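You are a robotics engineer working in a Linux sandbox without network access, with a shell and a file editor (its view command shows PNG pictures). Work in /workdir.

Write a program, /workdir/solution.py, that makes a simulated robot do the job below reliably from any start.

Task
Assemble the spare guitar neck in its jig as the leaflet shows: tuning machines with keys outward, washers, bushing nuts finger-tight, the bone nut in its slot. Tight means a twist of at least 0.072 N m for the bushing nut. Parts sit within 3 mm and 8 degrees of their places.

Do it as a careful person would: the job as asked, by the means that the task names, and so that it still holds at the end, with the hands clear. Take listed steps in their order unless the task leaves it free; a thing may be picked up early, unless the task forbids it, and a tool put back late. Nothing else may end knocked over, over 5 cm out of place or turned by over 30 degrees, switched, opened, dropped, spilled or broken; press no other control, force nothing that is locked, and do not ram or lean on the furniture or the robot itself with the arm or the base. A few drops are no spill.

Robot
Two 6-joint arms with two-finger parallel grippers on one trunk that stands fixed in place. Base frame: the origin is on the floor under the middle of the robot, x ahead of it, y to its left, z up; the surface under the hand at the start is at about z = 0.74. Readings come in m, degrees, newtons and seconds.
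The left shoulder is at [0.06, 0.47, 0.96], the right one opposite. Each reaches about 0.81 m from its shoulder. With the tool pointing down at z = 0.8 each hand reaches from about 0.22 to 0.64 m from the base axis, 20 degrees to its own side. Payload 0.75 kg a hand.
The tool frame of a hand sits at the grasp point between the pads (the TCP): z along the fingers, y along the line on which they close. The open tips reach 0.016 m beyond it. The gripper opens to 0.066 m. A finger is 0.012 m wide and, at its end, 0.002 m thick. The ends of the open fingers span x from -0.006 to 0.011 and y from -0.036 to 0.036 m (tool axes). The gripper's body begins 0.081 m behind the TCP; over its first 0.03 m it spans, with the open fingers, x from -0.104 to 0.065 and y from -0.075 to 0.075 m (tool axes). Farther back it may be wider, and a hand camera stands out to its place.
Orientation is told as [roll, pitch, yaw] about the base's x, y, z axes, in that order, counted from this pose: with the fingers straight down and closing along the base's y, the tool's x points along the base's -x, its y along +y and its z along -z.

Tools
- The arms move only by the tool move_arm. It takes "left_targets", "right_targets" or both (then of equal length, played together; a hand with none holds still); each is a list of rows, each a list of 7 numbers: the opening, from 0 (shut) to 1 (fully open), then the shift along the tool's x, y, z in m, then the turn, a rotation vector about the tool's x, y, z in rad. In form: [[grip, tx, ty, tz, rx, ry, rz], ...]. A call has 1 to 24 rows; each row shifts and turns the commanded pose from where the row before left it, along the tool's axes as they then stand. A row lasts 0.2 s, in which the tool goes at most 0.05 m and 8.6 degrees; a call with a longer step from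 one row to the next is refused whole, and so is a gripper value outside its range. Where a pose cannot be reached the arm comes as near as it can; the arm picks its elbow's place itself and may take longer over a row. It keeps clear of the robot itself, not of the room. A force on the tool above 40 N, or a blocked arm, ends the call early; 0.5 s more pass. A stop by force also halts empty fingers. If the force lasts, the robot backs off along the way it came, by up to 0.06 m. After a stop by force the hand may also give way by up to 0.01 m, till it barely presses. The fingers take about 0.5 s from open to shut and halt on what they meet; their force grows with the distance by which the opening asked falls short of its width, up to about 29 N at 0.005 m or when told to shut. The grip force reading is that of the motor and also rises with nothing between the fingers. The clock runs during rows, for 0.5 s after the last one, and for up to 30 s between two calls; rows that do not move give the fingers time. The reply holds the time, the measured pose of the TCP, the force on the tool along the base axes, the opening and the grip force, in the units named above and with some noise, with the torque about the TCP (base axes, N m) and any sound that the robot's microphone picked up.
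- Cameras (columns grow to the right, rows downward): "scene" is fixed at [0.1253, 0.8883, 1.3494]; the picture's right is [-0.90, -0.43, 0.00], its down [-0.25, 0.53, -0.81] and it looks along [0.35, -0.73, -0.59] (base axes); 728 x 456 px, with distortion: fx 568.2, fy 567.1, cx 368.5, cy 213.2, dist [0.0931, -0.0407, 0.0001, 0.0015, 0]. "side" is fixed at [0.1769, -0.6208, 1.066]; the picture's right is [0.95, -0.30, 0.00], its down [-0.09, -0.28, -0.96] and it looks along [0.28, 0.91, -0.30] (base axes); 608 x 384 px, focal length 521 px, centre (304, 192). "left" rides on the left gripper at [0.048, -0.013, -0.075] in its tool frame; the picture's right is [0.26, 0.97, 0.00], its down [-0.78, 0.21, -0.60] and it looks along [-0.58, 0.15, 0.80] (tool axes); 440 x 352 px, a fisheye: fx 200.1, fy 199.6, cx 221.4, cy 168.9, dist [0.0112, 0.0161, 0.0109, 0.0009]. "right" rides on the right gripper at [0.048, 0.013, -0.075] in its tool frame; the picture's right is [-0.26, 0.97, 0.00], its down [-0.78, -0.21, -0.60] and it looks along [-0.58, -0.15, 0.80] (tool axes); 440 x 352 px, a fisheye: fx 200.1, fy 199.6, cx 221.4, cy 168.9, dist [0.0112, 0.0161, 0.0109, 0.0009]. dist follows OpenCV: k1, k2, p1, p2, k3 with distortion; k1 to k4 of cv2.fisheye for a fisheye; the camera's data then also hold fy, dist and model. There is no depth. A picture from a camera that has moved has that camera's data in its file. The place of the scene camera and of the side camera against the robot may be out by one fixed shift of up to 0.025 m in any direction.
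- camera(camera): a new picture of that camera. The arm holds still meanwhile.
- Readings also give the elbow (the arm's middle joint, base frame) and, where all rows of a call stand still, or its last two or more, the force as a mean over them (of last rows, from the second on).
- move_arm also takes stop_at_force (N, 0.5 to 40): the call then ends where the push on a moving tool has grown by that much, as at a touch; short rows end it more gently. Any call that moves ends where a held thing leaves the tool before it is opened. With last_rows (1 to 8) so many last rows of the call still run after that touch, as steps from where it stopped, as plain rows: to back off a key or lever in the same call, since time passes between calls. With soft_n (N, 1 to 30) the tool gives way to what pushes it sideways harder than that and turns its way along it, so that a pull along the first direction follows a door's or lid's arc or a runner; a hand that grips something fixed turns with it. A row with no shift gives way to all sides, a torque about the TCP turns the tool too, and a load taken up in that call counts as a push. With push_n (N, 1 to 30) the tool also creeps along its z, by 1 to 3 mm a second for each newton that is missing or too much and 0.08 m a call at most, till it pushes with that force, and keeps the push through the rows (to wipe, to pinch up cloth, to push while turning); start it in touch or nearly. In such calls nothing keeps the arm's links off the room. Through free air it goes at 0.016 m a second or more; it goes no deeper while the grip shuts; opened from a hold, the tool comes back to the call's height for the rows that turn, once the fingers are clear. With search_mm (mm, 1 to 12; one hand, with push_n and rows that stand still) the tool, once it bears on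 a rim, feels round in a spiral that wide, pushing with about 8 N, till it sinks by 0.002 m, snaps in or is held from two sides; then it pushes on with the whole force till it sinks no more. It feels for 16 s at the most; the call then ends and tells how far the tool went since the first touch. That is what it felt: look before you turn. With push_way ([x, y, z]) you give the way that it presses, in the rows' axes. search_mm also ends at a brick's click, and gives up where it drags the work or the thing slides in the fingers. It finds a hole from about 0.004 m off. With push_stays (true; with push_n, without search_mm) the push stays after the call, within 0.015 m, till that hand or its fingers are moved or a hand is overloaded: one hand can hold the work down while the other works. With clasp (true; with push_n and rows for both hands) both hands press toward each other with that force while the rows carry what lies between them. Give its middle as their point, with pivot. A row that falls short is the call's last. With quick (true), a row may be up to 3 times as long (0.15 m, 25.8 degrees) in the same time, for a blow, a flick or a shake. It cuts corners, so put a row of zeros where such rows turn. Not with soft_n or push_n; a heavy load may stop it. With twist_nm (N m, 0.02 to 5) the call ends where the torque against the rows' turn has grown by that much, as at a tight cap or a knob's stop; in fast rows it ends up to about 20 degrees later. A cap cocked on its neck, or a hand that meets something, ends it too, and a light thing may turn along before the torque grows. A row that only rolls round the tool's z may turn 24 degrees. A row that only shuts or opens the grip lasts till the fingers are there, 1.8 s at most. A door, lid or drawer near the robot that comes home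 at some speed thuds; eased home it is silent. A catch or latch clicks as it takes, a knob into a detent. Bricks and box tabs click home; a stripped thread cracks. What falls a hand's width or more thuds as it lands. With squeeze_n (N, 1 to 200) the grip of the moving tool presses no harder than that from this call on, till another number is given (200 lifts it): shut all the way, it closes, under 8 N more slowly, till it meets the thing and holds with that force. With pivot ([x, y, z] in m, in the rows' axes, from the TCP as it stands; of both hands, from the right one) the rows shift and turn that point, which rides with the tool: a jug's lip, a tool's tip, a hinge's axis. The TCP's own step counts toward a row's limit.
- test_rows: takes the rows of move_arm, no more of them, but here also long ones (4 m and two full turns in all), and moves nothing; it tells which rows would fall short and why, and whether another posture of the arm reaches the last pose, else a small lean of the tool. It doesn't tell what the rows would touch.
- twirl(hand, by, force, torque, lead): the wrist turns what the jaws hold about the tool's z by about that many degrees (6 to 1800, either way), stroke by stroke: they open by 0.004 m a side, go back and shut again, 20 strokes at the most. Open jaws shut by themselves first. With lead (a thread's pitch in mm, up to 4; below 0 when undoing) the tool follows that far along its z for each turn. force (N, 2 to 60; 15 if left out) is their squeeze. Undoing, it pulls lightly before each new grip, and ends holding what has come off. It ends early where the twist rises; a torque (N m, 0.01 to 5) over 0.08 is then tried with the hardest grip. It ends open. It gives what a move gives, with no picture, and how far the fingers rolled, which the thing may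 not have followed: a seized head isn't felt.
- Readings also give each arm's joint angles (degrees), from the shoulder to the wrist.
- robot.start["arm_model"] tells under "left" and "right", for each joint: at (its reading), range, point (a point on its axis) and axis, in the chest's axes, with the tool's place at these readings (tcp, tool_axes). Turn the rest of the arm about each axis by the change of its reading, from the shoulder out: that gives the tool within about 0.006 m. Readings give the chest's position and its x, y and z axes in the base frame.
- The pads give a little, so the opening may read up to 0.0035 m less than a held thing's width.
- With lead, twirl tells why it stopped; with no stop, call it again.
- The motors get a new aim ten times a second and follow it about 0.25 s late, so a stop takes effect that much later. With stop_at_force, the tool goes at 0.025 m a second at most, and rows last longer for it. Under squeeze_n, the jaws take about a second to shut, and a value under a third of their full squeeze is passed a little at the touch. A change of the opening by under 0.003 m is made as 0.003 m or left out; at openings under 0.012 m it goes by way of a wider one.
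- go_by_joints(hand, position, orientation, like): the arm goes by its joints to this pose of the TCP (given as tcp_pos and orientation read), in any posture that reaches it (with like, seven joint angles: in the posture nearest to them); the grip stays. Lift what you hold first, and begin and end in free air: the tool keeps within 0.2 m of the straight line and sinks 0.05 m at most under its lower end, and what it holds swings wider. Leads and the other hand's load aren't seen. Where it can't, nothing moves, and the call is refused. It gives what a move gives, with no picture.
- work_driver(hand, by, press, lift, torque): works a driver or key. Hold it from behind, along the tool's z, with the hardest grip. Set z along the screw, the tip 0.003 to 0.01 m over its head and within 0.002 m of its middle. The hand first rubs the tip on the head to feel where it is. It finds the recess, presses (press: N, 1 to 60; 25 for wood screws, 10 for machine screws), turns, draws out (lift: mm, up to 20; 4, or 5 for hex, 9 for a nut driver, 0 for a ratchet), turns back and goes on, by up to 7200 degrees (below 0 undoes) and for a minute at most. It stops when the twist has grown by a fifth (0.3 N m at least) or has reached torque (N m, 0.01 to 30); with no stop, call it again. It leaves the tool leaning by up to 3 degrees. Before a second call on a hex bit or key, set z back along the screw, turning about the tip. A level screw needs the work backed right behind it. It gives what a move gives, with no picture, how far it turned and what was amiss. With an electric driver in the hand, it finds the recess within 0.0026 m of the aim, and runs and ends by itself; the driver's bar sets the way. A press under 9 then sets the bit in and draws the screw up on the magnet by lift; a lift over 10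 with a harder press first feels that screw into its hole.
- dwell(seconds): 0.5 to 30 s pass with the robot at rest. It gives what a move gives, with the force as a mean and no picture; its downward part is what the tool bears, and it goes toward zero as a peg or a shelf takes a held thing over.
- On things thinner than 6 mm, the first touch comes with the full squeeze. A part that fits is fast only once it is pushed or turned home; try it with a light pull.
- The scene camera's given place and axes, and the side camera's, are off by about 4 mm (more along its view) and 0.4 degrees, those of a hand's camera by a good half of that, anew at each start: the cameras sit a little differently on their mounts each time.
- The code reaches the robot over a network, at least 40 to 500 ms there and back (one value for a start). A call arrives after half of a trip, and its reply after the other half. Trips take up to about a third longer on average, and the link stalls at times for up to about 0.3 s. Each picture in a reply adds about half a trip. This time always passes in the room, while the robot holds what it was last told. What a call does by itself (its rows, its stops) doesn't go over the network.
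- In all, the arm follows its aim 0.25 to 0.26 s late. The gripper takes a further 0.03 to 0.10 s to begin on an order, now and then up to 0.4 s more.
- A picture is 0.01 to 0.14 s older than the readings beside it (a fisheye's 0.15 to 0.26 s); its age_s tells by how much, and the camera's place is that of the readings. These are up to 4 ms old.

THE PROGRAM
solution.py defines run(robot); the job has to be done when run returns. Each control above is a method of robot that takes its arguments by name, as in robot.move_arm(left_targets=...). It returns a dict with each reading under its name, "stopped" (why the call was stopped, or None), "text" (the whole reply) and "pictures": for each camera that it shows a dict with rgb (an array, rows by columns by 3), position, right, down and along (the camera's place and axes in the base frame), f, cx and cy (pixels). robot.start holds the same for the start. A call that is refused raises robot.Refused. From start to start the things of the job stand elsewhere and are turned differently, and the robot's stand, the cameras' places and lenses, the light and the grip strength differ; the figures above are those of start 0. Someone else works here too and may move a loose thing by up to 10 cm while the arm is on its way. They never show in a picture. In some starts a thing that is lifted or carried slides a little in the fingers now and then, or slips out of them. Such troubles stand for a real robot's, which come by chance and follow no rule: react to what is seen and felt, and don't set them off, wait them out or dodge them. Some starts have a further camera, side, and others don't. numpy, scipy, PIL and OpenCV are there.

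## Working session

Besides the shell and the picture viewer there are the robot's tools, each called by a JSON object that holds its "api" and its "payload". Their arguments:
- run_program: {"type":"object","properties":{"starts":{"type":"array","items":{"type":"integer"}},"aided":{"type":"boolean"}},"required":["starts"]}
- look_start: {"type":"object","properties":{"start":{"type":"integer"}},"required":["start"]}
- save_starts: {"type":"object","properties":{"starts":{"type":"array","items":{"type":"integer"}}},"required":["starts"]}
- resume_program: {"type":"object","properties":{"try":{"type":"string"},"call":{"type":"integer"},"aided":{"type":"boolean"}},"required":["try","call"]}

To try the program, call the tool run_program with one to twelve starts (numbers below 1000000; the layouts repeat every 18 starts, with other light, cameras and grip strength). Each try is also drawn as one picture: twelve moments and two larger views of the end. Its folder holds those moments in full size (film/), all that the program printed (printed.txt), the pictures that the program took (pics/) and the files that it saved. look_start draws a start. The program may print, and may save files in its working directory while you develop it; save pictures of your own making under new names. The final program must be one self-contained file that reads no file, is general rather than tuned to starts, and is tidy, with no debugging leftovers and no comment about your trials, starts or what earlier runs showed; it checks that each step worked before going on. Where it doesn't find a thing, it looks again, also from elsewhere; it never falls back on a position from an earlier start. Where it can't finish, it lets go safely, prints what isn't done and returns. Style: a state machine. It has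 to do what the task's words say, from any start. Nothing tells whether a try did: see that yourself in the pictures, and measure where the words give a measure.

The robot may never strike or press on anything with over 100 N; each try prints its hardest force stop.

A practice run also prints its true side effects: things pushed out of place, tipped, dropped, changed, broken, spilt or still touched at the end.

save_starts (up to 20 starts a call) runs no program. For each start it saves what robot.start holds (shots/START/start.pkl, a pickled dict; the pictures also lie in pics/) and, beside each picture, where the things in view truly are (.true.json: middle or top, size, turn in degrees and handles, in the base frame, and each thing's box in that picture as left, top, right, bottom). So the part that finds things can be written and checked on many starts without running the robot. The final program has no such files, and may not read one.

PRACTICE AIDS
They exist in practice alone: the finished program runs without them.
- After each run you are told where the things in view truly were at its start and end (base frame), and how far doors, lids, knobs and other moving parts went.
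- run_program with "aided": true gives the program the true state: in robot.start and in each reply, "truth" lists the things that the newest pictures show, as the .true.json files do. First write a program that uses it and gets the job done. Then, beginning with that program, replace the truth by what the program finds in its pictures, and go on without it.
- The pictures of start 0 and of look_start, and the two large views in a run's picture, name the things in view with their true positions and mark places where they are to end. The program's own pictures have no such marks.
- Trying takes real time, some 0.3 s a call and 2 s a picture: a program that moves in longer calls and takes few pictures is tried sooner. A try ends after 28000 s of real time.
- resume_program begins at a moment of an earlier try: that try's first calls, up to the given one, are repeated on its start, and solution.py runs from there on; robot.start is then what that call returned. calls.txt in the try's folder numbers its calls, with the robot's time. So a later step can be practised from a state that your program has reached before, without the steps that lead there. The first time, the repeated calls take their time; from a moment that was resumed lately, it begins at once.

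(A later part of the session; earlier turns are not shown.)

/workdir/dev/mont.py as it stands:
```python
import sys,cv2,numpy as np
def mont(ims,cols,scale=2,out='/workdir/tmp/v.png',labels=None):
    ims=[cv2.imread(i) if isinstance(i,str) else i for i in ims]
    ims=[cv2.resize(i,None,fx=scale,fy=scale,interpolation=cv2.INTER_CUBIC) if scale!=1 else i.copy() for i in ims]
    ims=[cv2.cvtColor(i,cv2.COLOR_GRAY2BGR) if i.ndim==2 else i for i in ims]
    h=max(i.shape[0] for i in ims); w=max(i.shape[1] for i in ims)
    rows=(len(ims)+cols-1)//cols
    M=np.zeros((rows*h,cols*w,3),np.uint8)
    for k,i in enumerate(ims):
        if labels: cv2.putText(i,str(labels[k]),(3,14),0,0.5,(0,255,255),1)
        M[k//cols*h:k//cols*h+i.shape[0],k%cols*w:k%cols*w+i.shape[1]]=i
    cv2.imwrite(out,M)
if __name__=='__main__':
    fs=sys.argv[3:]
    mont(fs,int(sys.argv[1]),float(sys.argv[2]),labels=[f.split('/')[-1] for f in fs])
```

```bash
cd /workdir && cat src/g_skills.py src/i_fasten.py; cat dev/logs.py dev/offline.py dev/pp.py exp/hooks.py
```

```text
# ---------------------------------------------------------------- handling parts

FLAT_VIEW = 34


def sight(pictures, part, spread):
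    """Correct a part's pose from pictures of it; tells whether they show it there."""
    pose, part.score = fit_outline(pictures, part.outline, part.pose, spread, part.level_axes())
    debug('sight', part.NAME, (step_between(part.pose, pose) * [1, 1, 1, 57, 57, 57]).round(1), round(part.score, 2))
    if part.score > 0.7 * part.SURE:
        part.pose = pose
    return part.score > 0.7 * part.SURE


def inspect(bench, arm, part):
    """Look at a part from close by, as it may have been moved or misjudged. Tells whether it lies about as expected."""
    pictures, expected = [bench.look(arm)], part.pose
    seen = sight(pictures, part, 2 * part.doubt())
    if not seen or isinstance(part, Nut):
        places = table_grid((-6, 6.1, -6, 6.1), 1.0).reshape(-1, 3) + part.centre
        places[:, 2] = surface(places, bench.supports())
        rivals = [rival for rival in recognise(bench, pictures, type(part), places, True)
                  if rival.score > 0.9 * part.SURE]
        debug('rivals', [(round(100 * rival.score), round(tilt_of(rival.pose))) for rival in rivals])
        best = max(rivals, key=lambda rival: rival.score, default=None)
        if best is not None and best.score > part.score + (0.1 if astray(part.pose) else 0.2):
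            part.pose = best.pose
        elif not seen:
            bench.lose(part, True)
            raise Trouble(f'a {part.NAME} is not where it was')
    step = step_between(expected, part.pose)
    return norm(step[:3]) < 4 and np.degrees(norm(step[3:])) < 14


def centred(held):
    """A part's pose in the hand once the pads have drawn it to their middle and squared its faces along y."""
    facing = np.sign(held[1, 1]) * (abs(held[1, 1]) > 0.93)
    return nudge(held, np.r_[0, -held[1, 3], 0, np.cross(facing * held[:3, 1], Y)])


def in_hand(bench, arm):
    """Look how a part lies in the hand, where it may have slid or swivelled between the pads; tells whether it's seen.

    One picture can't tell a slide along the line of sight, so none is sought.
    """
    picture, part, held = bench.look(arm), arm.load, arm.held
    if not arm.holds():
        raise Trouble(f'the fingers have lost a {part.NAME}')
    pinch = carry(held, carry(inverse(held), TIP - 2 * Z) * Z)
    ray = pinch - bench.calibration.mount(arm.side)[:3, 3]
    axes = inverse(held) @ shift(*pinch) @ turn(Y, np.degrees(np.arctan2(ray[0], ray[2])))
    pose, score = fit_outline([picture], part.CLOSE_UP, arm.load_pose, (1, 0.15, 0, 0, 0, 0), axes)
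    spread = 1.5, 0.15, 0, 0, part.SWIVEL, 0
    swivelled, its_score = fit_outline([picture], part.CLOSE_UP, arm.load_pose, spread, axes, count=800)
    angle = np.degrees(norm(step_between(pose, swivelled)[3:]))
    if angle > 4 and its_score > score + (0.08 if isinstance(part, Machine) else 0.12) + angle / 170:
        pose, score = swivelled, its_score
    debug('in hand', (step_between(np.eye(4), inverse(arm.load_pose) @ pose) * [1, 1, 1, 57, 57, 57]).round(1), round(score * 100), round(its_score * 100))
    if score > 0.2:
        part.pose, arm.held = pose, inverse(arm.pose) @ pose
    return score > 0.2


def check_hand(bench, arm):
    if not in_hand(bench, arm):
        raise Trouble(f'a {arm.load.NAME} does not lie well in the hand')


def pick(bench, arm, part, grasp):
    """Take a part and lift it. Tells whether it did; it doesn't if the part proves to lie otherwise."""
    if not astray(part.pose):
        part.pose = bench.best_turn(arm, part, grasp, part.pose)[1]
    planned, centre = part.pose @ grasp, part.centre

    def tool():
        """The tool at the part as it is now seen, but not turned along with it if that leaves it no room or reach."""
        grasps = grasp, inverse(part.pose) @ shift(*part.centre - centre) @ planned
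        return part.pose @ max(grasps, key=lambda way: min(bench.merit(arm, part, way, [part.pose], DARING), 2.5))

    opening = bench.widest(arm, part, planned)
    bench.take(arm).travel(shift(z=40) @ planned, opening)
    if not inspect(bench, arm, part):
        return False
    arm.slide(arm.standoff(tool()))
    picture = bench.look(arm)
    if lean_of(planned) < FLAT_VIEW:
        sight([picture], part, part.doubt())
    aim = tool()
    bench.failures.append(aim)
    miss = arm.land(aim, part.AIM, press=part.PRESS)
    debug('landed', miss)
    if norm(miss[:2]) > 3 or miss[2] > 2.5:
        bench.lose(part)
        raise Trouble(f'the fingers do not get down round a {part.NAME}')
    if part.PRESS:
        arm.stay()
    arm.set_opening(0)
    debug('picked', (inverse(arm.pose) @ part.pose)[:3, 3] - inverse(grasp)[:3, 3], arm.opening)
    if isinstance(part, Nut) and arm.reads((Nut.STEM_GRIP[0], Nut.GRIP[1])) and not arm.reads(part.grip(grasp)):
        part.pose = part.pose @ shift(z=Nut.HEIGHT) @ turn(Y, 180)
        arm.set_opening(opening)
        return False
    if not arm.reads(part.grip(grasp)):
        arm.set_opening(opening)
        bench.lose(part, True)
        raise Trouble(f'the fingers have missed a {part.NAME}')
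    arm.seize(part, centred(inverse(arm.pose) @ part.pose))
    arm.slide(shift(z=15) @ arm.pose)
    in_hand(bench, arm)
    bench.failures.pop()
    return True


def convey(bench, arm, goal, pace=16.0):
    """Carry a part gently to a pose. So that a fall does little harm, it goes as straight over the table as the arm
    allows and no higher than what stands in the way asks.
    """
    relief, sweep = bench.relief(arm.load), arm.sweep(arm.pose, goal, pace)
    tips = np.array([carry(pose, TIP) for pose in sweep])
    bulges = tips - np.linspace(tips[0], tips[-1], len(tips))
    for share in (1, 0.75, 0.5, 0):
        poses = [shift(*-share * bulge) @ pose for pose, bulge in zip(sweep, bulges)]
        if all(arm.reaches(arm.within_reach(arm.aloft(pose))) for pose in poses[1:-1]):
            break
    bulks = [arm.bulk(pose) for pose in poses]
    grazing = np.array([pose[2, 3] + (relief(bulk) - bulk[:, 2]).max() for pose, bulk in zip(poses, bulks)])
    heights = grazing + 9 + arm.load.DROOP
    heights[[0, -1]] = np.maximum(heights[[0, -1]], [arm.pose[2, 3], goal[2, 3]])
    apart = np.abs(np.subtract.outer(range(len(poses)), range(len(poses))))
    arm.pass_through(poses, (heights - 0.6 * pace * np.maximum(apart - 1, 0)).max(1), goal, None, pace)


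def release(bench, arm):
    """Let go without a jerk and draw the hand up."""
    part, arm.load = arm.load, None
    arm.set_opening(bench.widest(arm, part, arm.pose))
    arm.slide(shift(z=30) @ arm.pose)


def put_down(bench, arm, pose, look=True):
    """Set the part that an arm holds down on the bare table."""
    part = arm.load
    convey(bench, arm, arm.standoff(pose @ inverse(arm.held)))
    planned = pose @ inverse(arm.held)
    if look:
        in_hand(bench, arm)
    tool = max((pose @ inverse(arm.held), planned), key=arm.reaches)
    lowest = np.r_[carry(tool @ arm.held, part.corners), carry(tool, TIP_CORNERS)][:, 2].min()
    arm.land(shift(z=-lowest) @ tool, 2.0, press=2.0, tries=1 + look)
    debug('put down', arm.load_pose[:3, 3], round(tilt_of(arm.load_pose)))
    part.pose = part.settled(arm.load_pose)
    release(bench, arm)


def set_aside(bench, arm):
    """Empty a hand after a trouble: put down the part that it holds, or take note that it's gone.

    A machine that has slid through the fingers mostly hangs by its post, turned any way.
    """
    part, known = arm.load, arm.holds()
    if part.post is not None:
        return release(bench, arm)
    if not known and isinstance(part, Machine) and arm.reads(Machine.POST_GRIP):
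        arm.seize(part, arm.held @ shift(z=carry(inverse(arm.held), TIP)[2] - 29))
        part.corners = np.r_[part.corners, np.c_[circle(30), np.zeros(12)]]
    part.pose, grasp = arm.load_pose, inverse(arm.held)
    level = lean_of(part.settled(part.pose) @ grasp)
    leans = sorted(range(-32, 45, 4), key=lambda lean: abs(lean - level)) if arm.holds() else []
    pose = next((pose for lean in leans for pose in bench.resting_poses(arm, part, grasp, lean)), None)
    if pose is None:
        release(bench, arm)
    else:
        put_down(bench, arm, pose, known)
    if pose is None or not known:
        bench.lose(part)


def drag(bench, washer, arm, tool, way):
    """Drag a washer along with the shut fingers' corner in its hole, and look where it has got to."""
    hook = inverse(washer.pose) @ tool
    bench.take(arm).travel(shift(z=40) @ tool, washer.OPENING)
    if inspect(bench, arm, washer):
        arm.set_opening(0)
        arm.land(washer.pose @ hook, washer.AIM, press=washer.PRESS)
        washer.pose = shift(*way) @ washer.pose
        bench.lose(washer)
        aim = shift(*3 * way / norm(way) - 3 * Z) @ washer.pose @ hook
        arm.work([aim])
        arm.work([shift(*(carry(aim, TIP) - carry(arm.pose, TIP))[:2]) @ aim])
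        debug('dragged', carry(arm.pose, TIP) - carry(washer.pose @ hook, TIP))
        arm.stay()
        arm.slide(shift(z=30) @ arm.pose)
        search_near(bench, bench.lost.pop())


def rearrange(bench, parts):
    """Move the first of these parts that can be moved to where it lies better; tells whether there was one."""
    for part in parts:
        move = bench.rearrangement(part) if part.moves < 6 else None
        if move is not None:
            arm, grasp, pose = move
            debug('fetch', 'aside', part.NAME, part.pose[:3, 3], round(tilt_of(part.pose)), arm.side, round(lean_of(part.pose @ grasp)), pose[:2, 3].round(), round(lean_of(pose @ grasp)))
            part.moves += 1
            if pick(bench, arm, part, grasp):
                put_down(bench, arm, pose)
            return True
        stranded = isinstance(part, Washer) and tilt_of(part.pose) < 10 and not bench.takings(part)
        move = bench.dragging(part) if stranded else None
        if move is not None:
            debug('fetch', 'drag', part.pose[:3, 3], move[0].side, round(lean_of(move[1])), move[2])
            drag(bench, part, *move)
            return True
    return False


def fetch(bench, kind, posts, rate):
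    """Get a part of this kind into a hand that can take it to one of the posts; returns the arm and the post."""
    for _ in range(12):
        parts = bench.loose(kind)
        if not parts:
            raise Missing(f'no loose {kind.NAME} is in sight')
        ready = [part for part in parts if not astray(part.pose)]
        plan = ready and bench.choose(ready, posts, rate)
        if plan:
            part, post, arm, grasp, stopover = plan
            debug('fetch', kind.NAME, part.pose[:3, 3], round(tilt_of(part.pose)), post, arm.side, round(lean_of(part.pose @ grasp)), None if stopover is None else stopover[:2, 3].round())
            if pick(bench, arm, part, grasp):
                if stopover is None:
                    return arm, post
                put_down(bench, arm, stopover)
        elif not rearrange(bench, parts + bench.neighbours(parts)):
            break
    for part in bench.loose(kind):
        bench.lose(part, True)
    raise Trouble(f'no {kind.NAME} can be brought to its place')


# ---------------------------------------------------------------- tuning machines

FRESH_SLACK, POST_SLACK = 2.8, 4.6


def cornered(arm, seat, tilt, inset, height):
    """A machine tipped onto the corner away from its key and toward the arm, so far in from the pocket's corner."""
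    side = np.sign((arm.calibration.shoulder(arm.side) - seat[:3, 3]) @ seat[:3, 1])
    corner = np.array([-9.6, 9.6 * side, 0])
    return (seat @ shift(*corner) @ shift(inset, -side * inset, height) @ turn(Y, -tilt) @ turn(X, -side * tilt)
            @ shift(*-corner))


def seat_machine(bench, arm, seat):
    """Dip one corner into the pocket, slide it against both walls and stand the machine up there."""
    def tool(*stage):
        return cornered(arm, seat, *stage) @ inverse(arm.held)

    convey(bench, arm, shift(z=16) @ seat @ inverse(arm.held))
    for attempt, inset in enumerate((3, 5, 4, 6)):
        check_hand(bench, arm)
        if bench.room(arm, tool(0, 0, 0), round(arm.opening), [arm.load]) < -2:
            raise Trouble('a tuning machine has swivelled in the hand')
        arm.approach(tool(7, inset, 0))
        arm.glide(tool(7, inset, 0), free=False)
        arm.work([tool(7, -3.5, -1), tool(4, -3.5, -2), tool(0, -3.5, -5), tool(0, 0, -6)], pace=3)
        off = inverse(seat) @ arm.load_pose
        debug('seat', off[:3, 3], round(tilt_of(off), 1), round(heading(off), 1))
        if norm(off[:2, 3]) < 2.2 + 0.5 * attempt and off[2, 3] < 2.1:
            arm.stay()
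            arm.load.pose = seat
            return release(bench, arm)
        arm.work([shift(z=8) @ arm.pose])
        arm.slide(shift(z=16) @ seat @ inverse(arm.held))
    raise Trouble('a tuning machine does not go into its pocket')


def stands_in_pocket(pictures, machine, slack):
    """Look whether a machine stands flat in its pocket, with the top of its post within some slack of its place.

    If it doesn't, it keeps the pose in which it is seen.
    """
    seat = machine.pose = pocket_pose(machine.post)
    seen = sight(pictures, machine, (0.8, 0.8, 0.8, 3, 3, 2))
    off = inverse(seat) @ machine.pose
    debug('machine', machine.post, off[:3, 3], round(tilt_of(off), 1), round(heading(off), 1), carry(off, (0, 0, 35))[:2])
    machine.done = seen and off[2, 3] < 1.6 and norm(carry(off, (0, 0, 35))[:2]) < slack
    machine.pose = seat if machine.done else machine.pose
    return machine.done


def check_machines(bench, newest=None):
    """Look from several sides whether the machines in the jig stand flat; any other counts as loose again."""
    pictures = look_over(bench, [np.array([x, y, 20.0]) for x in (-25, 25) for y in (-25, 25)], distance=170)
    amiss = [machine for machine in bench.known(Machine) if machine.post
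             and not stands_in_pocket(pictures, machine, FRESH_SLACK if machine is newest else POST_SLACK)]
    for machine in amiss:
        machine.post = None
        if machine.score < 0.7 * machine.SURE:
            bench.lose(machine)
    if amiss:
        raise Trouble('a tuning machine does not stand flat in its pocket')


def fit_machine(bench, post):
    """Put a machine into a pocket, or take out the last one that was to follow it if the hand has no room there."""
    seat, model = pocket_pose(post), Machine(np.eye(4))

    def rate(_, arm, grasp):
        return bench.merit(arm, model, grasp, [seat, cornered(arm, seat, 7, 2.5, 2)])

    later = [machine for other in POSTS[POSTS.index(post):]
             for machine in bench.known(Machine) if machine.post == other]
    if later and not bench.ways(model, functools.partial(rate, post)):
        later[-1].post, later[-1].done = None, False
        if rearrange(bench, later[-1:]):
            return
    arm, _ = fetch(bench, Machine, [post], rate)
    machine = arm.load
    seat_machine(bench, arm, seat)
< truncated lines 320-385 >
...r.done = post, True
    return washer.done


def fit_washer(bench, posts):
    """Put a washer on one of the posts."""
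    arm, post = fetch(bench, Washer, posts, post_rating(bench, posts, 32))
    washer = arm.load
    over_post(bench, arm, post)
    lowest = np.r_[carry(arm.load_pose, washer.corners), carry(arm.pose, TIP_CORNERS)][:, 2].min()
    arm.sink(shift(*bench.on_headstock(post)[:3, 3] - [*arm.load_pose[:2, 3], lowest]) @ arm.pose)
    release(bench, arm)
    if not (check_washer(bench, [bench.look(arm)], washer, post)
            or check_washer(bench, look_over(bench, [bench.on_headstock(post)[:3, 3]], distance=150), washer, post)):
        bench.lose(washer)
        raise Trouble('a washer has missed its post')


def start_nut(bench, posts):
    """Set a nut on one of the posts and start its thread."""
    arm, post = fetch(bench, Nut, posts, post_rating(bench, posts, 1))
    over_post(bench, arm, post)
    nut, grasp = arm.load, inverse(upright(*arm.load_pose[:3, 3], heading(arm.load_pose))) @ arm.pose
    foot = upright(*arm.load_pose[:2, 3], bench.on_headstock(post)[2, 3], heading(arm.load_pose))
    nut.pose, nut.post = bench.on_headstock(post, THREAD_START, heading(foot)), post

    def tool(height, yaw=0.0):
        return foot @ upright(0, 0, height, yaw) @ grasp

    arm.sink(tool(-3))
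    debug('sunk', (inverse(foot) @ arm.load_pose)[:3, 3])
    swing = [yaw for yaw in STROKE if arm.reaches(shift(z=3) @ tool(0, yaw))]
    for attempt in range(4):
        back = [yaw for yaw in swing[::-1] if yaw > 0 or attempt]
        arm.work([tool(-5 - 2 * attempt, yaw) for yaw in back + swing[1:]], pace=40)
        debug('swing', len(swing), round((inverse(foot) @ arm.load_pose)[2, 3], 1))
        if (inverse(foot) @ arm.load_pose)[2, 3] < THREAD_START + 1.2:
            break
    arm.stay()
    nut.pose = bench.on_headstock(post, THREAD_START, heading(arm.load_pose))
    release(bench, arm)


def nut_height(bench, arm, nut):
    """Look how far above the headstock the end of a nut's stem stands."""
    post = nut.post
    expected = bench.on_headstock(post, (THREAD_START + NUT_HOME) / 2, heading(nut.pose))
    nut.pose = fit_outline([bench.look(arm)], Nut.ON_POST, expected, (0.3, 0.3, 2, 0, 0, 20))[0]
    height = (inverse(bench.on_headstock(post)) @ nut.pose)[2, 3]
    debug('height', height, round(wrap(heading(nut.pose) - heading(arm.pose), 60)))
    return height


def twist_nut(arm, poses, stepwise):
    """Grip a nut and turn it along the poses, stepwise once it resists.

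    Returns the poses passed and whether the nut has forced the shut fingers apart. That takes their whole strength,
    about 0.1 N m, and so tells that it is tight.
    """
    done = 0
    if stepwise:
        arm.set_opening(0)
    else:
        try:
            arm.work(poses[1:], 0, pace=40, lead=1, twist_nm=FIRST_RESISTANCE)
            return poses, False
        except Stopped:
            done = np.argmin([abs(wrap(heading(arm.pose) - heading(pose))) for pose in poses])
    narrowest = arm.opening
    while done + 1 < len(poses):
        done += 1
        arm.work([poses[done]], pace=40)
        narrowest = min(narrowest, arm.opening)
        if Nut.WIDTH - 1.1 < narrowest < arm.opening - 0.4:
            return poses[:done + 1], True
    return poses, False


def tighten_nut(bench, nut):
    """Run a nut down by sixths of a turn, with the leaning hand swinging about its axis, till it is tight."""
    def stroke(arm, lean):
        return [bench.on_headstock(nut.post, Washer.THICKNESS + 1.2, yaw) @ corner_grip(0, 1.2, lean)
                for yaw in arm.bearing(nut.post) + STROKE]

    leans = {arm: arm.least_lean(lambda lean: [shift(z=14) @ pose for pose in stroke(arm, lean)]) for arm in bench.arms}
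    arm = min(bench.arms, key=leans.get)
    poses = stroke(arm, leans[arm])
    bench.take(arm).travel(arm.standoff(shift(z=1.5) @ poses[0]), nut.OPENING + 4)
    bench.look(arm)
    debug('tighten', nut.post, arm.side, leans[arm])
    arm.land(shift(z=1.5) @ poses[0], 2.0)
    arm.set_opening(0)
    if arm.opening < nut.GRIP[0]:
        nut.post = None
        bench.lose(nut)
        raise Trouble('a bushing nut has missed its post')
    bias, forced = np.zeros(3), 0
    for count in range(1, THREAD_STROKES + 14):
        nut.strokes += 1
        stepwise = forced or nut.strokes >= THREAD_STROKES
        passed, tight = twist_nut(arm, [shift(*-bias) @ pose for pose in poses], stepwise)
        debug('stroke', nut.strokes, arm.opening, len(passed), tight, bias)
        arm.work(passed[::-1], nut.OPENING, pace=40, lead=1)
        bias = np.clip(bias + 0.4 * (carry(arm.pose, TIP) - carry(poses[0], TIP)), -3, 3)
        forced = forced + 1 if tight else 0
        nut.done = forced > 1 and (nut.strokes > 0.8 * THREAD_STROKES or nut_height(bench, arm, nut) < NUT_HOME + 2)
        if nut.done:
            return arm.slide(shift(z=30) @ arm.pose)
        if count % 6 == 0:
            arm.anchor(arm.command)
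    if nut_height(bench, arm, nut) > THREAD_START - 1:
        nut.post, nut.strokes = None, 0
    raise Trouble('a bushing nut does not run down its thread')
import pickle,sys,numpy as np,cv2
sys.path.insert(0,'/workdir/dev')
from sol import *
from mont import mont
np.set_printoptions(precision=2,suppress=True,linewidth=200)
from pp import picmap
def load(run):
    log=pickle.load(open(f'/workdir/runs/{run}/log.pkl','rb')); m=None
    cams=[e for e in log if e['kind']=='camera']
    if cams and 'rgb' not in cams[0]['data']:
        import glob
        fs=sorted((f for f in glob.glob(f'/workdir/runs/{run}/pics/*.png') if not f.split('/')[-1].startswith('000')),key=lambda f:int(f.split('/')[-1].split('_')[0]))
        for e,f in zip([e for e in cams if 'file' not in e],fs): e['file']=f
    return log
def pic(e):
    d=e['data'] if 'rgb' in e['data'] else dict(e['data'],rgb=cv2.imread(e['file'])[...,::-1])
    p=Picture(d); p.pose=e['pose']
    if 'clear' in e: p.clear=np.unpackbits(e['clear'])[:p.clear.size].reshape(p.clear.shape)>0
    else: hide_fingers(p,e['tool'],e['opening'])
    p.e=e; p.tag=e['tag']; p.side=e['side']; p.n=e['n']; p.joints=e['joints']; p.opening=e['opening']; return p
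def pics(log,tag=None,lo=0,hi=1e9):
    return [pic(e) for e in log if e['kind']=='camera' and ('tool' in e or 'clear' in e) and lo<=e['n']<=hi and (tag is None or e['tag'].startswith(tag))]
def bgr(p): return np.ascontiguousarray(p.image[...,::-1].astype(np.uint8))
def crop(p,point,half=40,scale=6,marks=(),color=(0,0,255)):
    c=p.project(np.array(point,float)); M=np.array([[scale,0,scale*(half-c[0])],[0,scale,scale*(half-c[1])]])
    im=cv2.warpAffine(bgr(p),M,(int(2*half*scale),)*2,flags=cv2.INTER_CUBIC)
    for poly in marks:
        q=(p.project(np.array(poly,float))-c+half)*scale
        cv2.polylines(im,[np.rint(q*16).astype(np.int32)],False,color,1,cv2.LINE_AA,4)
    return im
def ortho(p,x0,x1,y0,y1,z,res=0.5):
    g=np.stack(np.meshgrid(np.arange(x0,x1,res),np.arange(y0,y1,res),[z],indexing='ij'),-1)[:,:,0]
    return np.clip(p.read(p.project(g))[...,::-1],0,255).astype(np.uint8).copy()
def true_world(log):
    """function that takes a truth entry to its pose in the world"""
    t=[t for t in log[0]['reply']['truth'] if t['name']=='guitar neck'][0]
    o=np.array(t['centre'])*1000-[115.9,240.25,35]; o[2]=740
    return lambda t: upright(*(np.array(t['centre'])*1000-o),t['yaw'])
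def patch(p,T,x0,x1,y0,y1,z,res=0.2):
    g=np.stack(np.meshgrid(np.arange(x0,x1,res),np.arange(y0,y1,res),[z],indexing='ij'),-1)[:,:,0]
    return np.clip(p.read(p.project(carry(T,g)))[...,::-1],0,255).astype(np.uint8).copy()
import sol as _sol
def state(path):
    class U(pickle.Unpickler):
        def persistent_load(s,p): return None
    return U(open('/workdir/runs/'+path,'rb')).load()[0]
def overlay(p,outline,pose,half=50,scale=4,centre=(0,0,0)):
    pts,ways,w=outline.seen_from(carry(inverse(pose),p.eye))
    return crop(p,carry(pose,centre),half,scale,[carry(pose,[a-.5*b,a+.5*b]) for a,b in zip(pts,ways)])
"""Replays a logged run offline with the code that it ran (its solution.py)."""
import sys,types,pickle,glob,os,numpy as np,cv2
class End(BaseException): pass
def boot(run,upto,source=None):
    d='/workdir/runs/'+run
    m=types.ModuleType('sol'); sys.modules['sol']=m
    os.makedirs('/workdir/tmp/off',exist_ok=True); os.chdir('/workdir/tmp/off')
    exec(compile(open(source or d+'/solution.py').read(),'sol','exec'),m.__dict__)
    m._register=lambda:None; m.milestone=lambda job:None
    class Fake:
        start={}; Refused=type('Refused',(Exception,),{})
        def __getattr__(s,n):
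            def f(**k): raise End
            return f
    robot=m.Spy(Fake())
    return m,robot
def at(m,robot,run,first,upto):
    job=m.replay(robot,run,first); robot.upto=upto; return job
import sys,glob,cv2,numpy as np
from mont import mont
def picmap(run):
    fs=sorted((f for f in glob.glob(f'/workdir/runs/{run}/pics/*.png') if not f.split('/')[-1].startswith('000')),key=lambda f:int(f.split('/')[-1].split('_')[0]))
    ns=[int(l.split()[0]) for l in open(f'/workdir/runs/{run}/calls.txt') if l.split() and l.split()[-1]=='camera']
    return dict(zip(ns[-len(fs):],fs))
if __name__=='__main__':
    m=picmap(sys.argv[1]); ns=[int(a) for a in sys.argv[4:]]
    mont([m[n] for n in ns],int(sys.argv[2]),float(sys.argv[3]),labels=ns)
# ---- development hooks (not part of the final program)
import pickle, traceback
LOG=[]; TAG=['']
np.set_printoptions(precision=2,suppress=True,linewidth=200)
def _slim(r): return {k:v for k,v in r.items() if k not in('text','pictures','arm_model')}
class Spy:
    def __init__(s,robot): s._r=robot; s.start=robot.start; s.Refused=robot.Refused; s.n=0; s.upto=0; s.origin=None; s.clock=0; s.truth=robot.start.get('truth'); LOG.append(dict(kind='start',reply={k:v for k,v in robot.start.items() if k not in('text','pictures')}))
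    def __getattr__(s,name):
        f=getattr(s._r,name)
        def call(**kw):
            if s.n<s.upto:
                e=s.old[s.n+1]; assert e['kind']==name,(s.n,name,e['kind']); r=dict(e['reply'],text=e.get('text') or '')
                if name=='camera': r['pictures']={kw['camera']:dict(e['data'],rgb=cv2.imread(e['file'])[...,::-1])}
            else: r=f(**kw)
            s.n+=1; s.clock=r.get('clock',s.clock); s.truth=r.get('truth') or s.truth
            e=dict(kind=name,n=s.n,args=kw,reply=_slim(r),tag=TAG[0],clock=s.clock)
            if name=='camera' and s.n<=s.upto: e['file']=s.old[s.n]['file']
            if name=='camera': e['data']={k:v for k,v in r['pictures'][kw['camera']].items() if k!='rgb'}
            elif r.get('stopped') or set(kw)&{'push_n','search_mm','twist_nm'} or name not in('move_arm','go_by_joints') or 'sound' in r.get('text',''): e['text']=r.get('text')
            LOG.append(e); return r
        return call
_pic=Arm.picture
def _picture(self):
    p=_pic(self); LOG[-1].update(side=self.side,joints=self.joints,opening=self.opening,pose=p.pose); p.entry=LOG[-1]; return p
Arm.picture=_picture
_absorb=Calibration.absorb_edges
def _absorb2(self,p,bodies):
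    r=_absorb(self,p,bodies); p.entry.update(pose=p.pose,tool=self.tool(p.side,p.joints)); return r
Calibration.absorb_edges=_absorb2
_send=Arm.send
def _send2(self,rows,**kw):
    try: _send(self,rows,**kw)
    finally: LOG[-1].update(side=self.side,command=self.command,joints=self.joints,ways=self.ways.copy(),pose=self.pose)
Arm.send=_send2
_anchor=Arm.anchor
def _anchor2(self,c):
    _anchor(self,c); LOG[-1].update(side=self.side,command=self.command,joints=self.joints,ways=self.ways.copy(),pose=self.pose)
Arm.anchor=_anchor2
def save_log(): pickle.dump(LOG,open('log.pkl','wb'))
def note(**kw): LOG.append(dict(kind='note',tag=TAG[0],**kw))
_real_run=globals().get('run')
def run(robot):
    try: (globals().get('experiment') or _real_run)(Spy(robot))
    except BaseException as e: print('CRASH',repr(e),[(f.name,f.lineno) for f in traceback.extract_tb(e.__traceback__)])
    finally: save_log()

import sys as _sys, types as _types, io as _io
def _register():
    m=_types.ModuleType('sol'); m.__dict__.update(globals()); _sys.modules['sol']=m
    for v in list(globals().values()):
        if isinstance(v,type) and v.__module__ in(__name__,'builtins') and v.__name__ in globals() and v not in(int,float,str):
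            try: v.__module__='sol'
            except TypeError: pass
def checkpoint(robot,state,name=''):
    _register()
    class P(pickle.Pickler):
        def persistent_id(s,o): return 'robot' if o is robot else None
    with open('state_%d.pkl'%robot.n,'wb') as f: P(f).dump((state,robot.n,robot.origin))
    print('== checkpoint',name,'call',robot.n,'t=%.0f'%robot.clock)
def restore(robot,path):
    _register()
    class U(pickle.Unpickler):
        def persistent_load(s,p): return robot
    state,robot.n,robot.origin=U(open(path,'rb')).load(); return state
def true_things(robot,name):
    if robot.origin is None:
        t=[t for t in robot.start['truth'] if t['name']=='guitar neck'][0]
        robot.origin=np.round((np.array(t['centre'])*1000-[633,215,0])/50)*50+[517.1,-25.25,0]; robot.origin[2]=740
    return [dict(t,pose=upright(*(np.array(t['centre'])*1000-robot.origin),t['yaw'])) for t in robot.truth if t['name']==name]
def debug(*a):
    t=' '.join(str(np.round(x,1) if isinstance(x,(np.ndarray,float)) and a[0]!='sight' else x) for x in a)
    n=next((e['n'] for e in LOG[::-1] if 'n' in e),0)
    with open('debug.txt','a') as f: f.write('%d %s\n'%(n,t))

_last=[None]
def milestone(job):
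    robot=job.bench.robot; key=(len(job.left_to_do()),job.state and job.state.__name__,job.troubles)
    TAG[0]=str(key[1])
    if key!=_last[0] and job.state and robot.n!=getattr(job,'_n',None):
        job._n=robot.n; _register()
        class P(pickle.Pickler):
            def persistent_id(s,o): return 'robot' if o is robot else None
        with open('state_%d.pkl'%robot.n,'wb') as f: P(f).dump((job,robot.n,robot.origin))
        save_log(); debug('== state',key,'t=%.0f'%robot.clock)
    _last[0]=key
    if STOP and STOP(job): job.state=None
STOP=None
def replay(robot,run,upto):
    """The job of a run at its last saved state before a call; the calls up to that one are answered from the log."""
    import glob
    d='/workdir/runs/'+run; log=pickle.load(open(d+'/log.pkl','rb'))
    fs=sorted((f for f in glob.glob(d+'/pics/*.png') if not f.split('/')[-1].startswith('000')),key=lambda f:int(f.split('/')[-1].split('_')[0]))
    for e,f in zip([e for e in log if e['kind']=='camera' and 'file' not in e],fs): e['file']=f
    robot.old={e['n']:e for e in log if 'n' in e}; robot.upto=upto
    n=max(k for k in (int(f.split('_')[-1][:-4]) for f in glob.glob(d+'/state_*.pkl')) if k<=upto)
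    return restore(robot,d+'/state_%d.pkl'%n)
def ticket():
    import os
    k=0
    while True:
        try: os.mkdir('/workdir/tmp/tickets/%d'%k); return k
        except FileExistsError: k+=1
class Done(BaseException): pass
```

```bash
cd /workdir && grep -n "" runs/066_start394/debug.txt | sed -n '/== state (1[3-9].*neck/,$p' | head -40 | cut -c1-200; grep -n "found" runs/066_start394/debug.txt | cut -c1-160; tail -30 runs/066_start394/printed.txt | cut -c1-200; awk '$1>=756 && $1<=815 && $NF=="camera"{printf "%s ",$1}' runs/066_start394/calls.txt
```

```text
11:65 found tuning machine [-144.1  515.6   -0. ] 0 114
12:65 found tuning machine [-54.7 500.3   0. ] 0 110
13:65 found tuning machine [-160.4  349.3    0. ] 0 105
14:65 found tuning machine [-140.8  403.5   -0. ] 0 104
15:65 found tuning machine [-140.   474.4   -0. ] 0 103
16:65 found tuning machine [-108.1  271.9   -0. ] 0 86
17:65 found washer [-134.3  103.1    7.7] 0 186
18:65 found washer [-132.6  138.8    7.7] 0 174
19:65 found washer [-146.7   46.5    7.7] 0 164
20:65 found washer [-144.3  -44.1    7.7] 0 162
21:65 found bushing nut [-120.2  173.4    7.7] 0 155
22:65 found washer [-114.2   32.1   16. ] 0 151
23:65 found bushing nut [-184.6  263.6    0. ] 0 131
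24:65 found bushing nut [-91.7 212.6  -0. ] 0 122
25:65 found bushing nut [-54.9  49.9   0. ] 0 119
26:65 found bushing nut [54.8 36.9  0. ] 0 117
27:65 found bushing nut [55.6 74.2  0. ] 0 116
28:65 found bone nut [-134.8  -77.9   15.3] 0 94
29:65 found washer [-103.3   -5.1   12.3] 35 89
159:434 found tuning machine [-139.3  364.5    0. ] 0 103
244:713 found washer [-146.1   45.9    7.7] 0 177
289:873 found washer [56.6 10.1  0. ] 0 80
In state machines: a tuning machine is not where it was
In state washers: stopped in row 3 (right hand): the held thing left the tool; the commanded pose is now the measured one
In state washers: the fingers have missed a washer
In state washers: no loose washer is in sight
In state washers: no washer can be brought to its place
In state washers: no loose washer is in sight
In state washers: no loose washer is in sight
In state washers: no loose washer is in sight
In state washers: no loose washer is in sight
In state washers: no loose washer is in sight
In state washers: no loose washer is in sight
In state washers: no loose washer is in sight
In state washers: no loose washer is in sight
In state washers: no loose washer is in sight
Not done: a washer is not on its post
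Not done: a bushing nut is not tight
Not done: a bushing nut is not tight
Not done: a bushing nut is not tight
Not done: a bushing nut is not tight
Not done: a bushing nut is not tight
Not done: a bushing nut is not tight
Not done: a bone nut is not in its slot
758 760 762 778 780 782 784 786 788 790 792 794 796 804 806 814 
```

```bash
cd /workdir && dev/py dev/pp.py 066_start394 3 1.2 738 740 760 762 778 780
```

```text
(no output)
```

View /workdir/tmp/v.png

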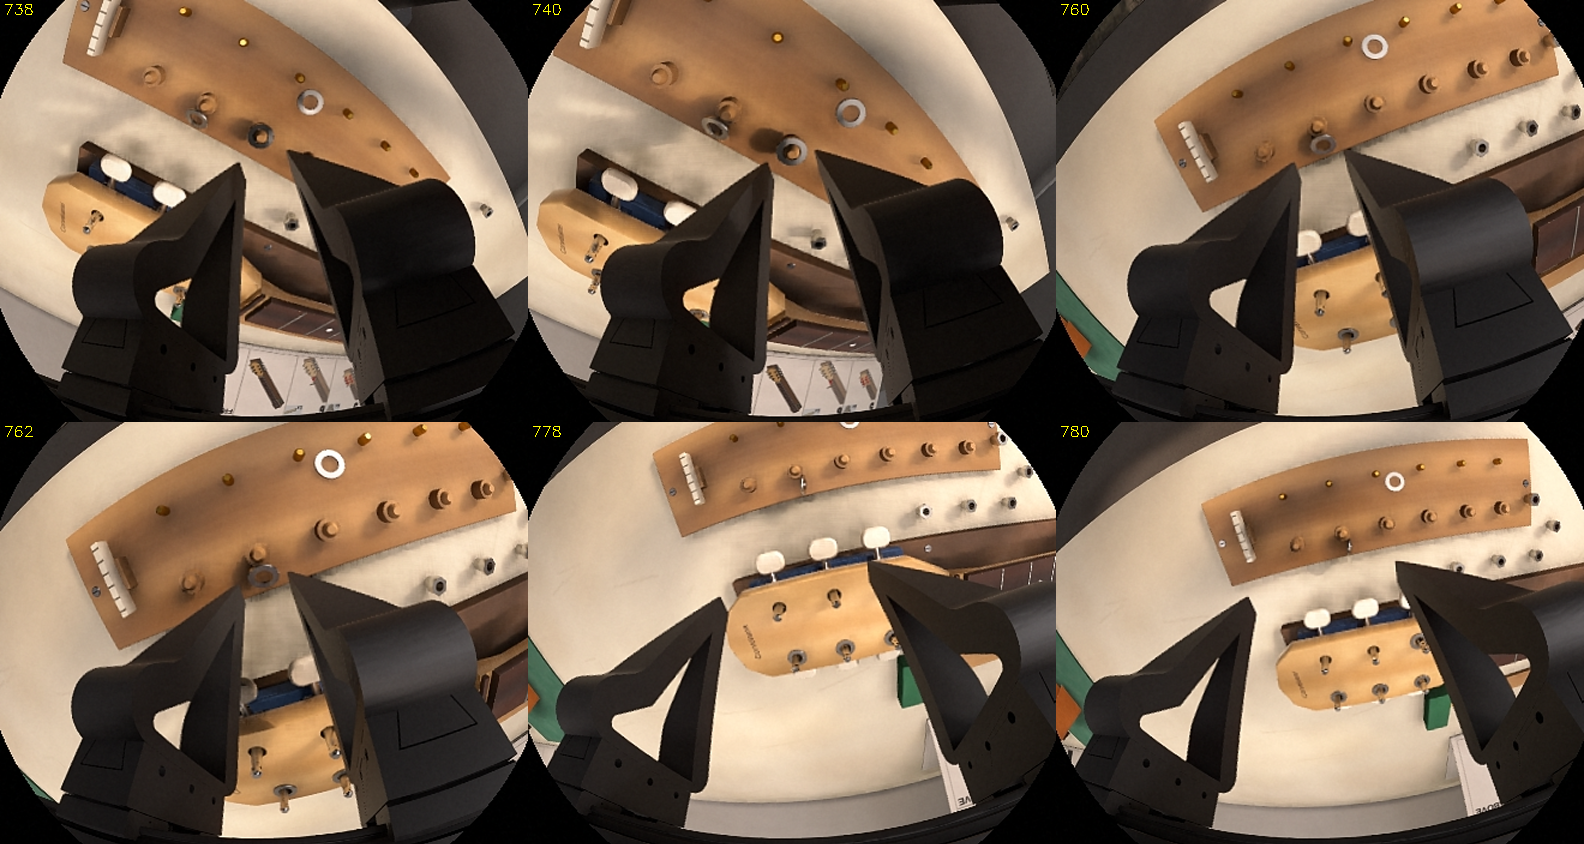

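```bash
cd /workdir && cat tmp/k.py; dev/py tmp/k.py 066_start394 760 777 | cut -c1-200; for r in runs/062_start* runs/066_start*; do awk -v r=${r#runs/} '/fetch (aside )?washer/{f=$0; on=1} /picked/{if(on){print r, "|", f, "|", $0; on=0}}' $r/debug.txt; done > tmp/washers.txt; wc -l tmp/washers.txt; echo LEANING; grep -E "\] (3[0-9]|2[0-9]|4[0-9]) " tmp/washers.txt | cut -c1-190; echo MISSED; awk '$NF<12' tmp/washers.txt | cut -c1-190
```

```text
from logs import *
import sys
log=load(sys.argv[1])
for e in log:
    if int(sys.argv[2])<=e.get('n',-1)<=int(sys.argv[3]):
        s=e.get('side') or 'left'; r=e['reply']
        print(e['n'],e['kind'],'t=%.1f'%e['clock'],s,[len(v) for k,v in e['args'].items() if k.endswith('targets')],carry(e.get('tool',e['pose']),TIP).round(1) if 'pose' in e else '',r.get(s+'_gripper_width'),r.get(s+'_gripper_force'),r.get(s+'_ft_force'),[l for l in (e.get('text') or '').split('\n') if 'sound' in l or 'stopped' in l])
760 camera t=1403.9 right [] [-100.    -5.2   53. ] None None None []
761 move_arm t=1406.2 right [5] [-100.4   -5.2   27.8] 0.0213 0.1 [1.2, 0.7, 1.7] []
762 camera t=1406.2 right [] [-100.6   -5.3   27.8] None None None []
763 go_by_joints t=1407.8 right [] [-99.2  -6.1  23.6] 0.0213 0.1 [-1.5, -0.1, 2.5] []
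764 move_arm t=1408.7 right [1] [-99.6  -5.8  23.5] 0.0213 0.1 [-1.2, -0.3, 2.8] []
765 go_by_joints t=1409.7 right [] [-102.5   -5.4   16.7] 0.0213 0.0 [-6.5, -5.2, 2.3] []
766 move_arm t=1410.6 right [1] [-102.3   -5.4   16.7] 0.0213 0.0 [-5.0, -5.3, 2.5] []
767 go_by_joints t=1411.6 right [] [-100.4   -5.6   10.3] 0.0213 0.1 [-7.4, -6.9, 5.4] []
768 move_arm t=1412.5 right [1] [-100.4   -5.7   10.3] 0.0213 0.5 [-7.0, -7.0, 4.5] []
769 go_by_joints t=1413.5 right [] [-99.2  -5.1  11. ] 0.0213 0.0 [1.8, 1.8, -0.1] []
770 move_arm t=1415.1 right [3] [-97.7  -1.7  14.3] 0.0009 33.8 [3.1, 3.0, 0.6] []
771 move_arm t=1417.0 right [3] [-98.3  -2.1  14.5] 0.021 0.1 [-4.0, -2.8, 0.7] []
772 move_arm t=1418.2 left [2] [-165.8  505.6  176.1] 0.066 0.0 [1.0, -0.1, -0.2] []
773 move_arm t=1419.4 right [2] [-98.2  -2.   14.6] 0.021 0.1 [-1.8, -2.8, 1.0] []
774 go_by_joints t=1420.3 right [] [-97.8  -1.8  14.4] 0.021 0.0 [2.8, 1.9, -1.7] []
775 move_arm t=1421.7 right [3] [-97.5  -1.6  14.6] 0.021 0.2 [2.1, 1.6, -1.0] []
776 move_arm t=1423.9 right [7] [-97.   -1.3  82.5] 0.021 0.0 [0.5, -1.0, -5.0] []
777 move_arm t=1425.9 right [6] [-56.  -18.4 101.9] 0.066 0.0 [-5.6, -5.6, 0.8] []
154 tmp/washers.txt
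LEANING
062_start364 | 573 fetch washer [-149.9   68.2   12.3] 35 (23.0, 40.0) left -15 None | 598 picked [-0.1 -1.3 -2.2] 14.2
062_start364 | 612 fetch washer [-148.   -39.1   12.3] 35 (23.0, 0.0) right -15 None | 631 picked [ 0.3  0.4 -1.6] 14.2
062_start373 | 768 fetch washer [-103.7  143.8   12.3] 35 (-23.0, -40.0) right -7 None | 778 picked [ 0.   0.3 -0.4] 14.1
062_start374 | 523 fetch washer [-103.3   31.    12.3] 35 (23.0, 40.0) left 1 None | 547 picked [ 0.1  0.4 -3.6] 14.1
062_start376 | 867 fetch washer [-103.1   -5.    12.3] 35 (-23.0, 40.0) right -15 None | 879 picked [ 0.8 -0.4 -1.3] 14.6
062_start377 | 447 fetch washer [-103.8   32.8   12.3] 35 (23.0, 40.0) left -11 None | 459 picked [ 1.3  1.6 -2.2] 0.0
066_start381 | 592 fetch washer [-124.4  -37.7   12.3] 35 (23.0, 0.0) right -15 None | 607 picked [-0.8  0.9 -0.2] 14.3
066_start385 | 495 fetch washer [-103.   102.2   12.3] 35 (23.0, 40.0) left -15 None | 507 picked [-0.3  0.5 -1.5] 14.2
066_start390 | 506 fetch washer [-125.7   33.    12.3] 35 (23.0, 0.0) right -15 None | 526 picked [ 0.2 -0.1 -1.2] 14.3
066_start391 | 645 fetch washer [-103.7  143.7   12.3] 35 (-23.0, -40.0) right -7 None | 655 picked [ 1.  -0.7 -0.7] 13.9
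066_start393 | 667 fetch washer [-104.1    0.8   12.3] 35 (23.0, 40.0) right -7 None | 679 picked [ 0.8  0.5 -2.2] 14.7
066_start394 | 758 fetch washer [-103.3   -5.1   12.3] 35 (-23.0, 0.0) right -15 None | 770 picked [ 1.6 -4.3  3.5] 0.9
MISSED
062_start364 | 674 fetch washer [-135.6  141.1   16. ] 0 (-23.0, 40.0) left 8 None | 690 picked [ 0.7 -0.9 -1.9] 0.0
062_start376 | 816 fetch washer [-132.1  138.5    7.7] 0 (23.0, -40.0) right 0 None | 832 picked [ 1.5 -1.   1.8] 0.0
062_start377 | 447 fetch washer [-103.8   32.8   12.3] 35 (23.0, 40.0) left -11 None | 459 picked [ 1.3  1.6 -2.2] 0.0
066_start378 | 788 fetch washer [-154.3   -4.     7.7] 0 (-23.0, -40.0) right 0 None | 810 picked [1.1 0.1 2.5] 4.9
066_start378 | 820 fetch washer [-154.3   -4.     7.7] 0 (-23.0, -40.0) right 0 None | 836 picked [0.7 0.  2.6] 4.9
066_start381 | 537 fetch washer [-128.6   67.2    7.7] 0 (23.0, 40.0) left 0 None | 547 picked [0.9 1.4 2.5] 0.0
066_start386 | 599 fetch washer [-146.9   76.4    7.7] 0 (23.0, 40.0) right 0 None | 610 picked [ 0.1 -0.1  2.9] 0.0
066_start394 | 758 fetch washer [-103.3   -5.1   12.3] 35 (-23.0, 0.0) right -15 None | 770 picked [ 1.6 -4.3  3.5] 0.9
```

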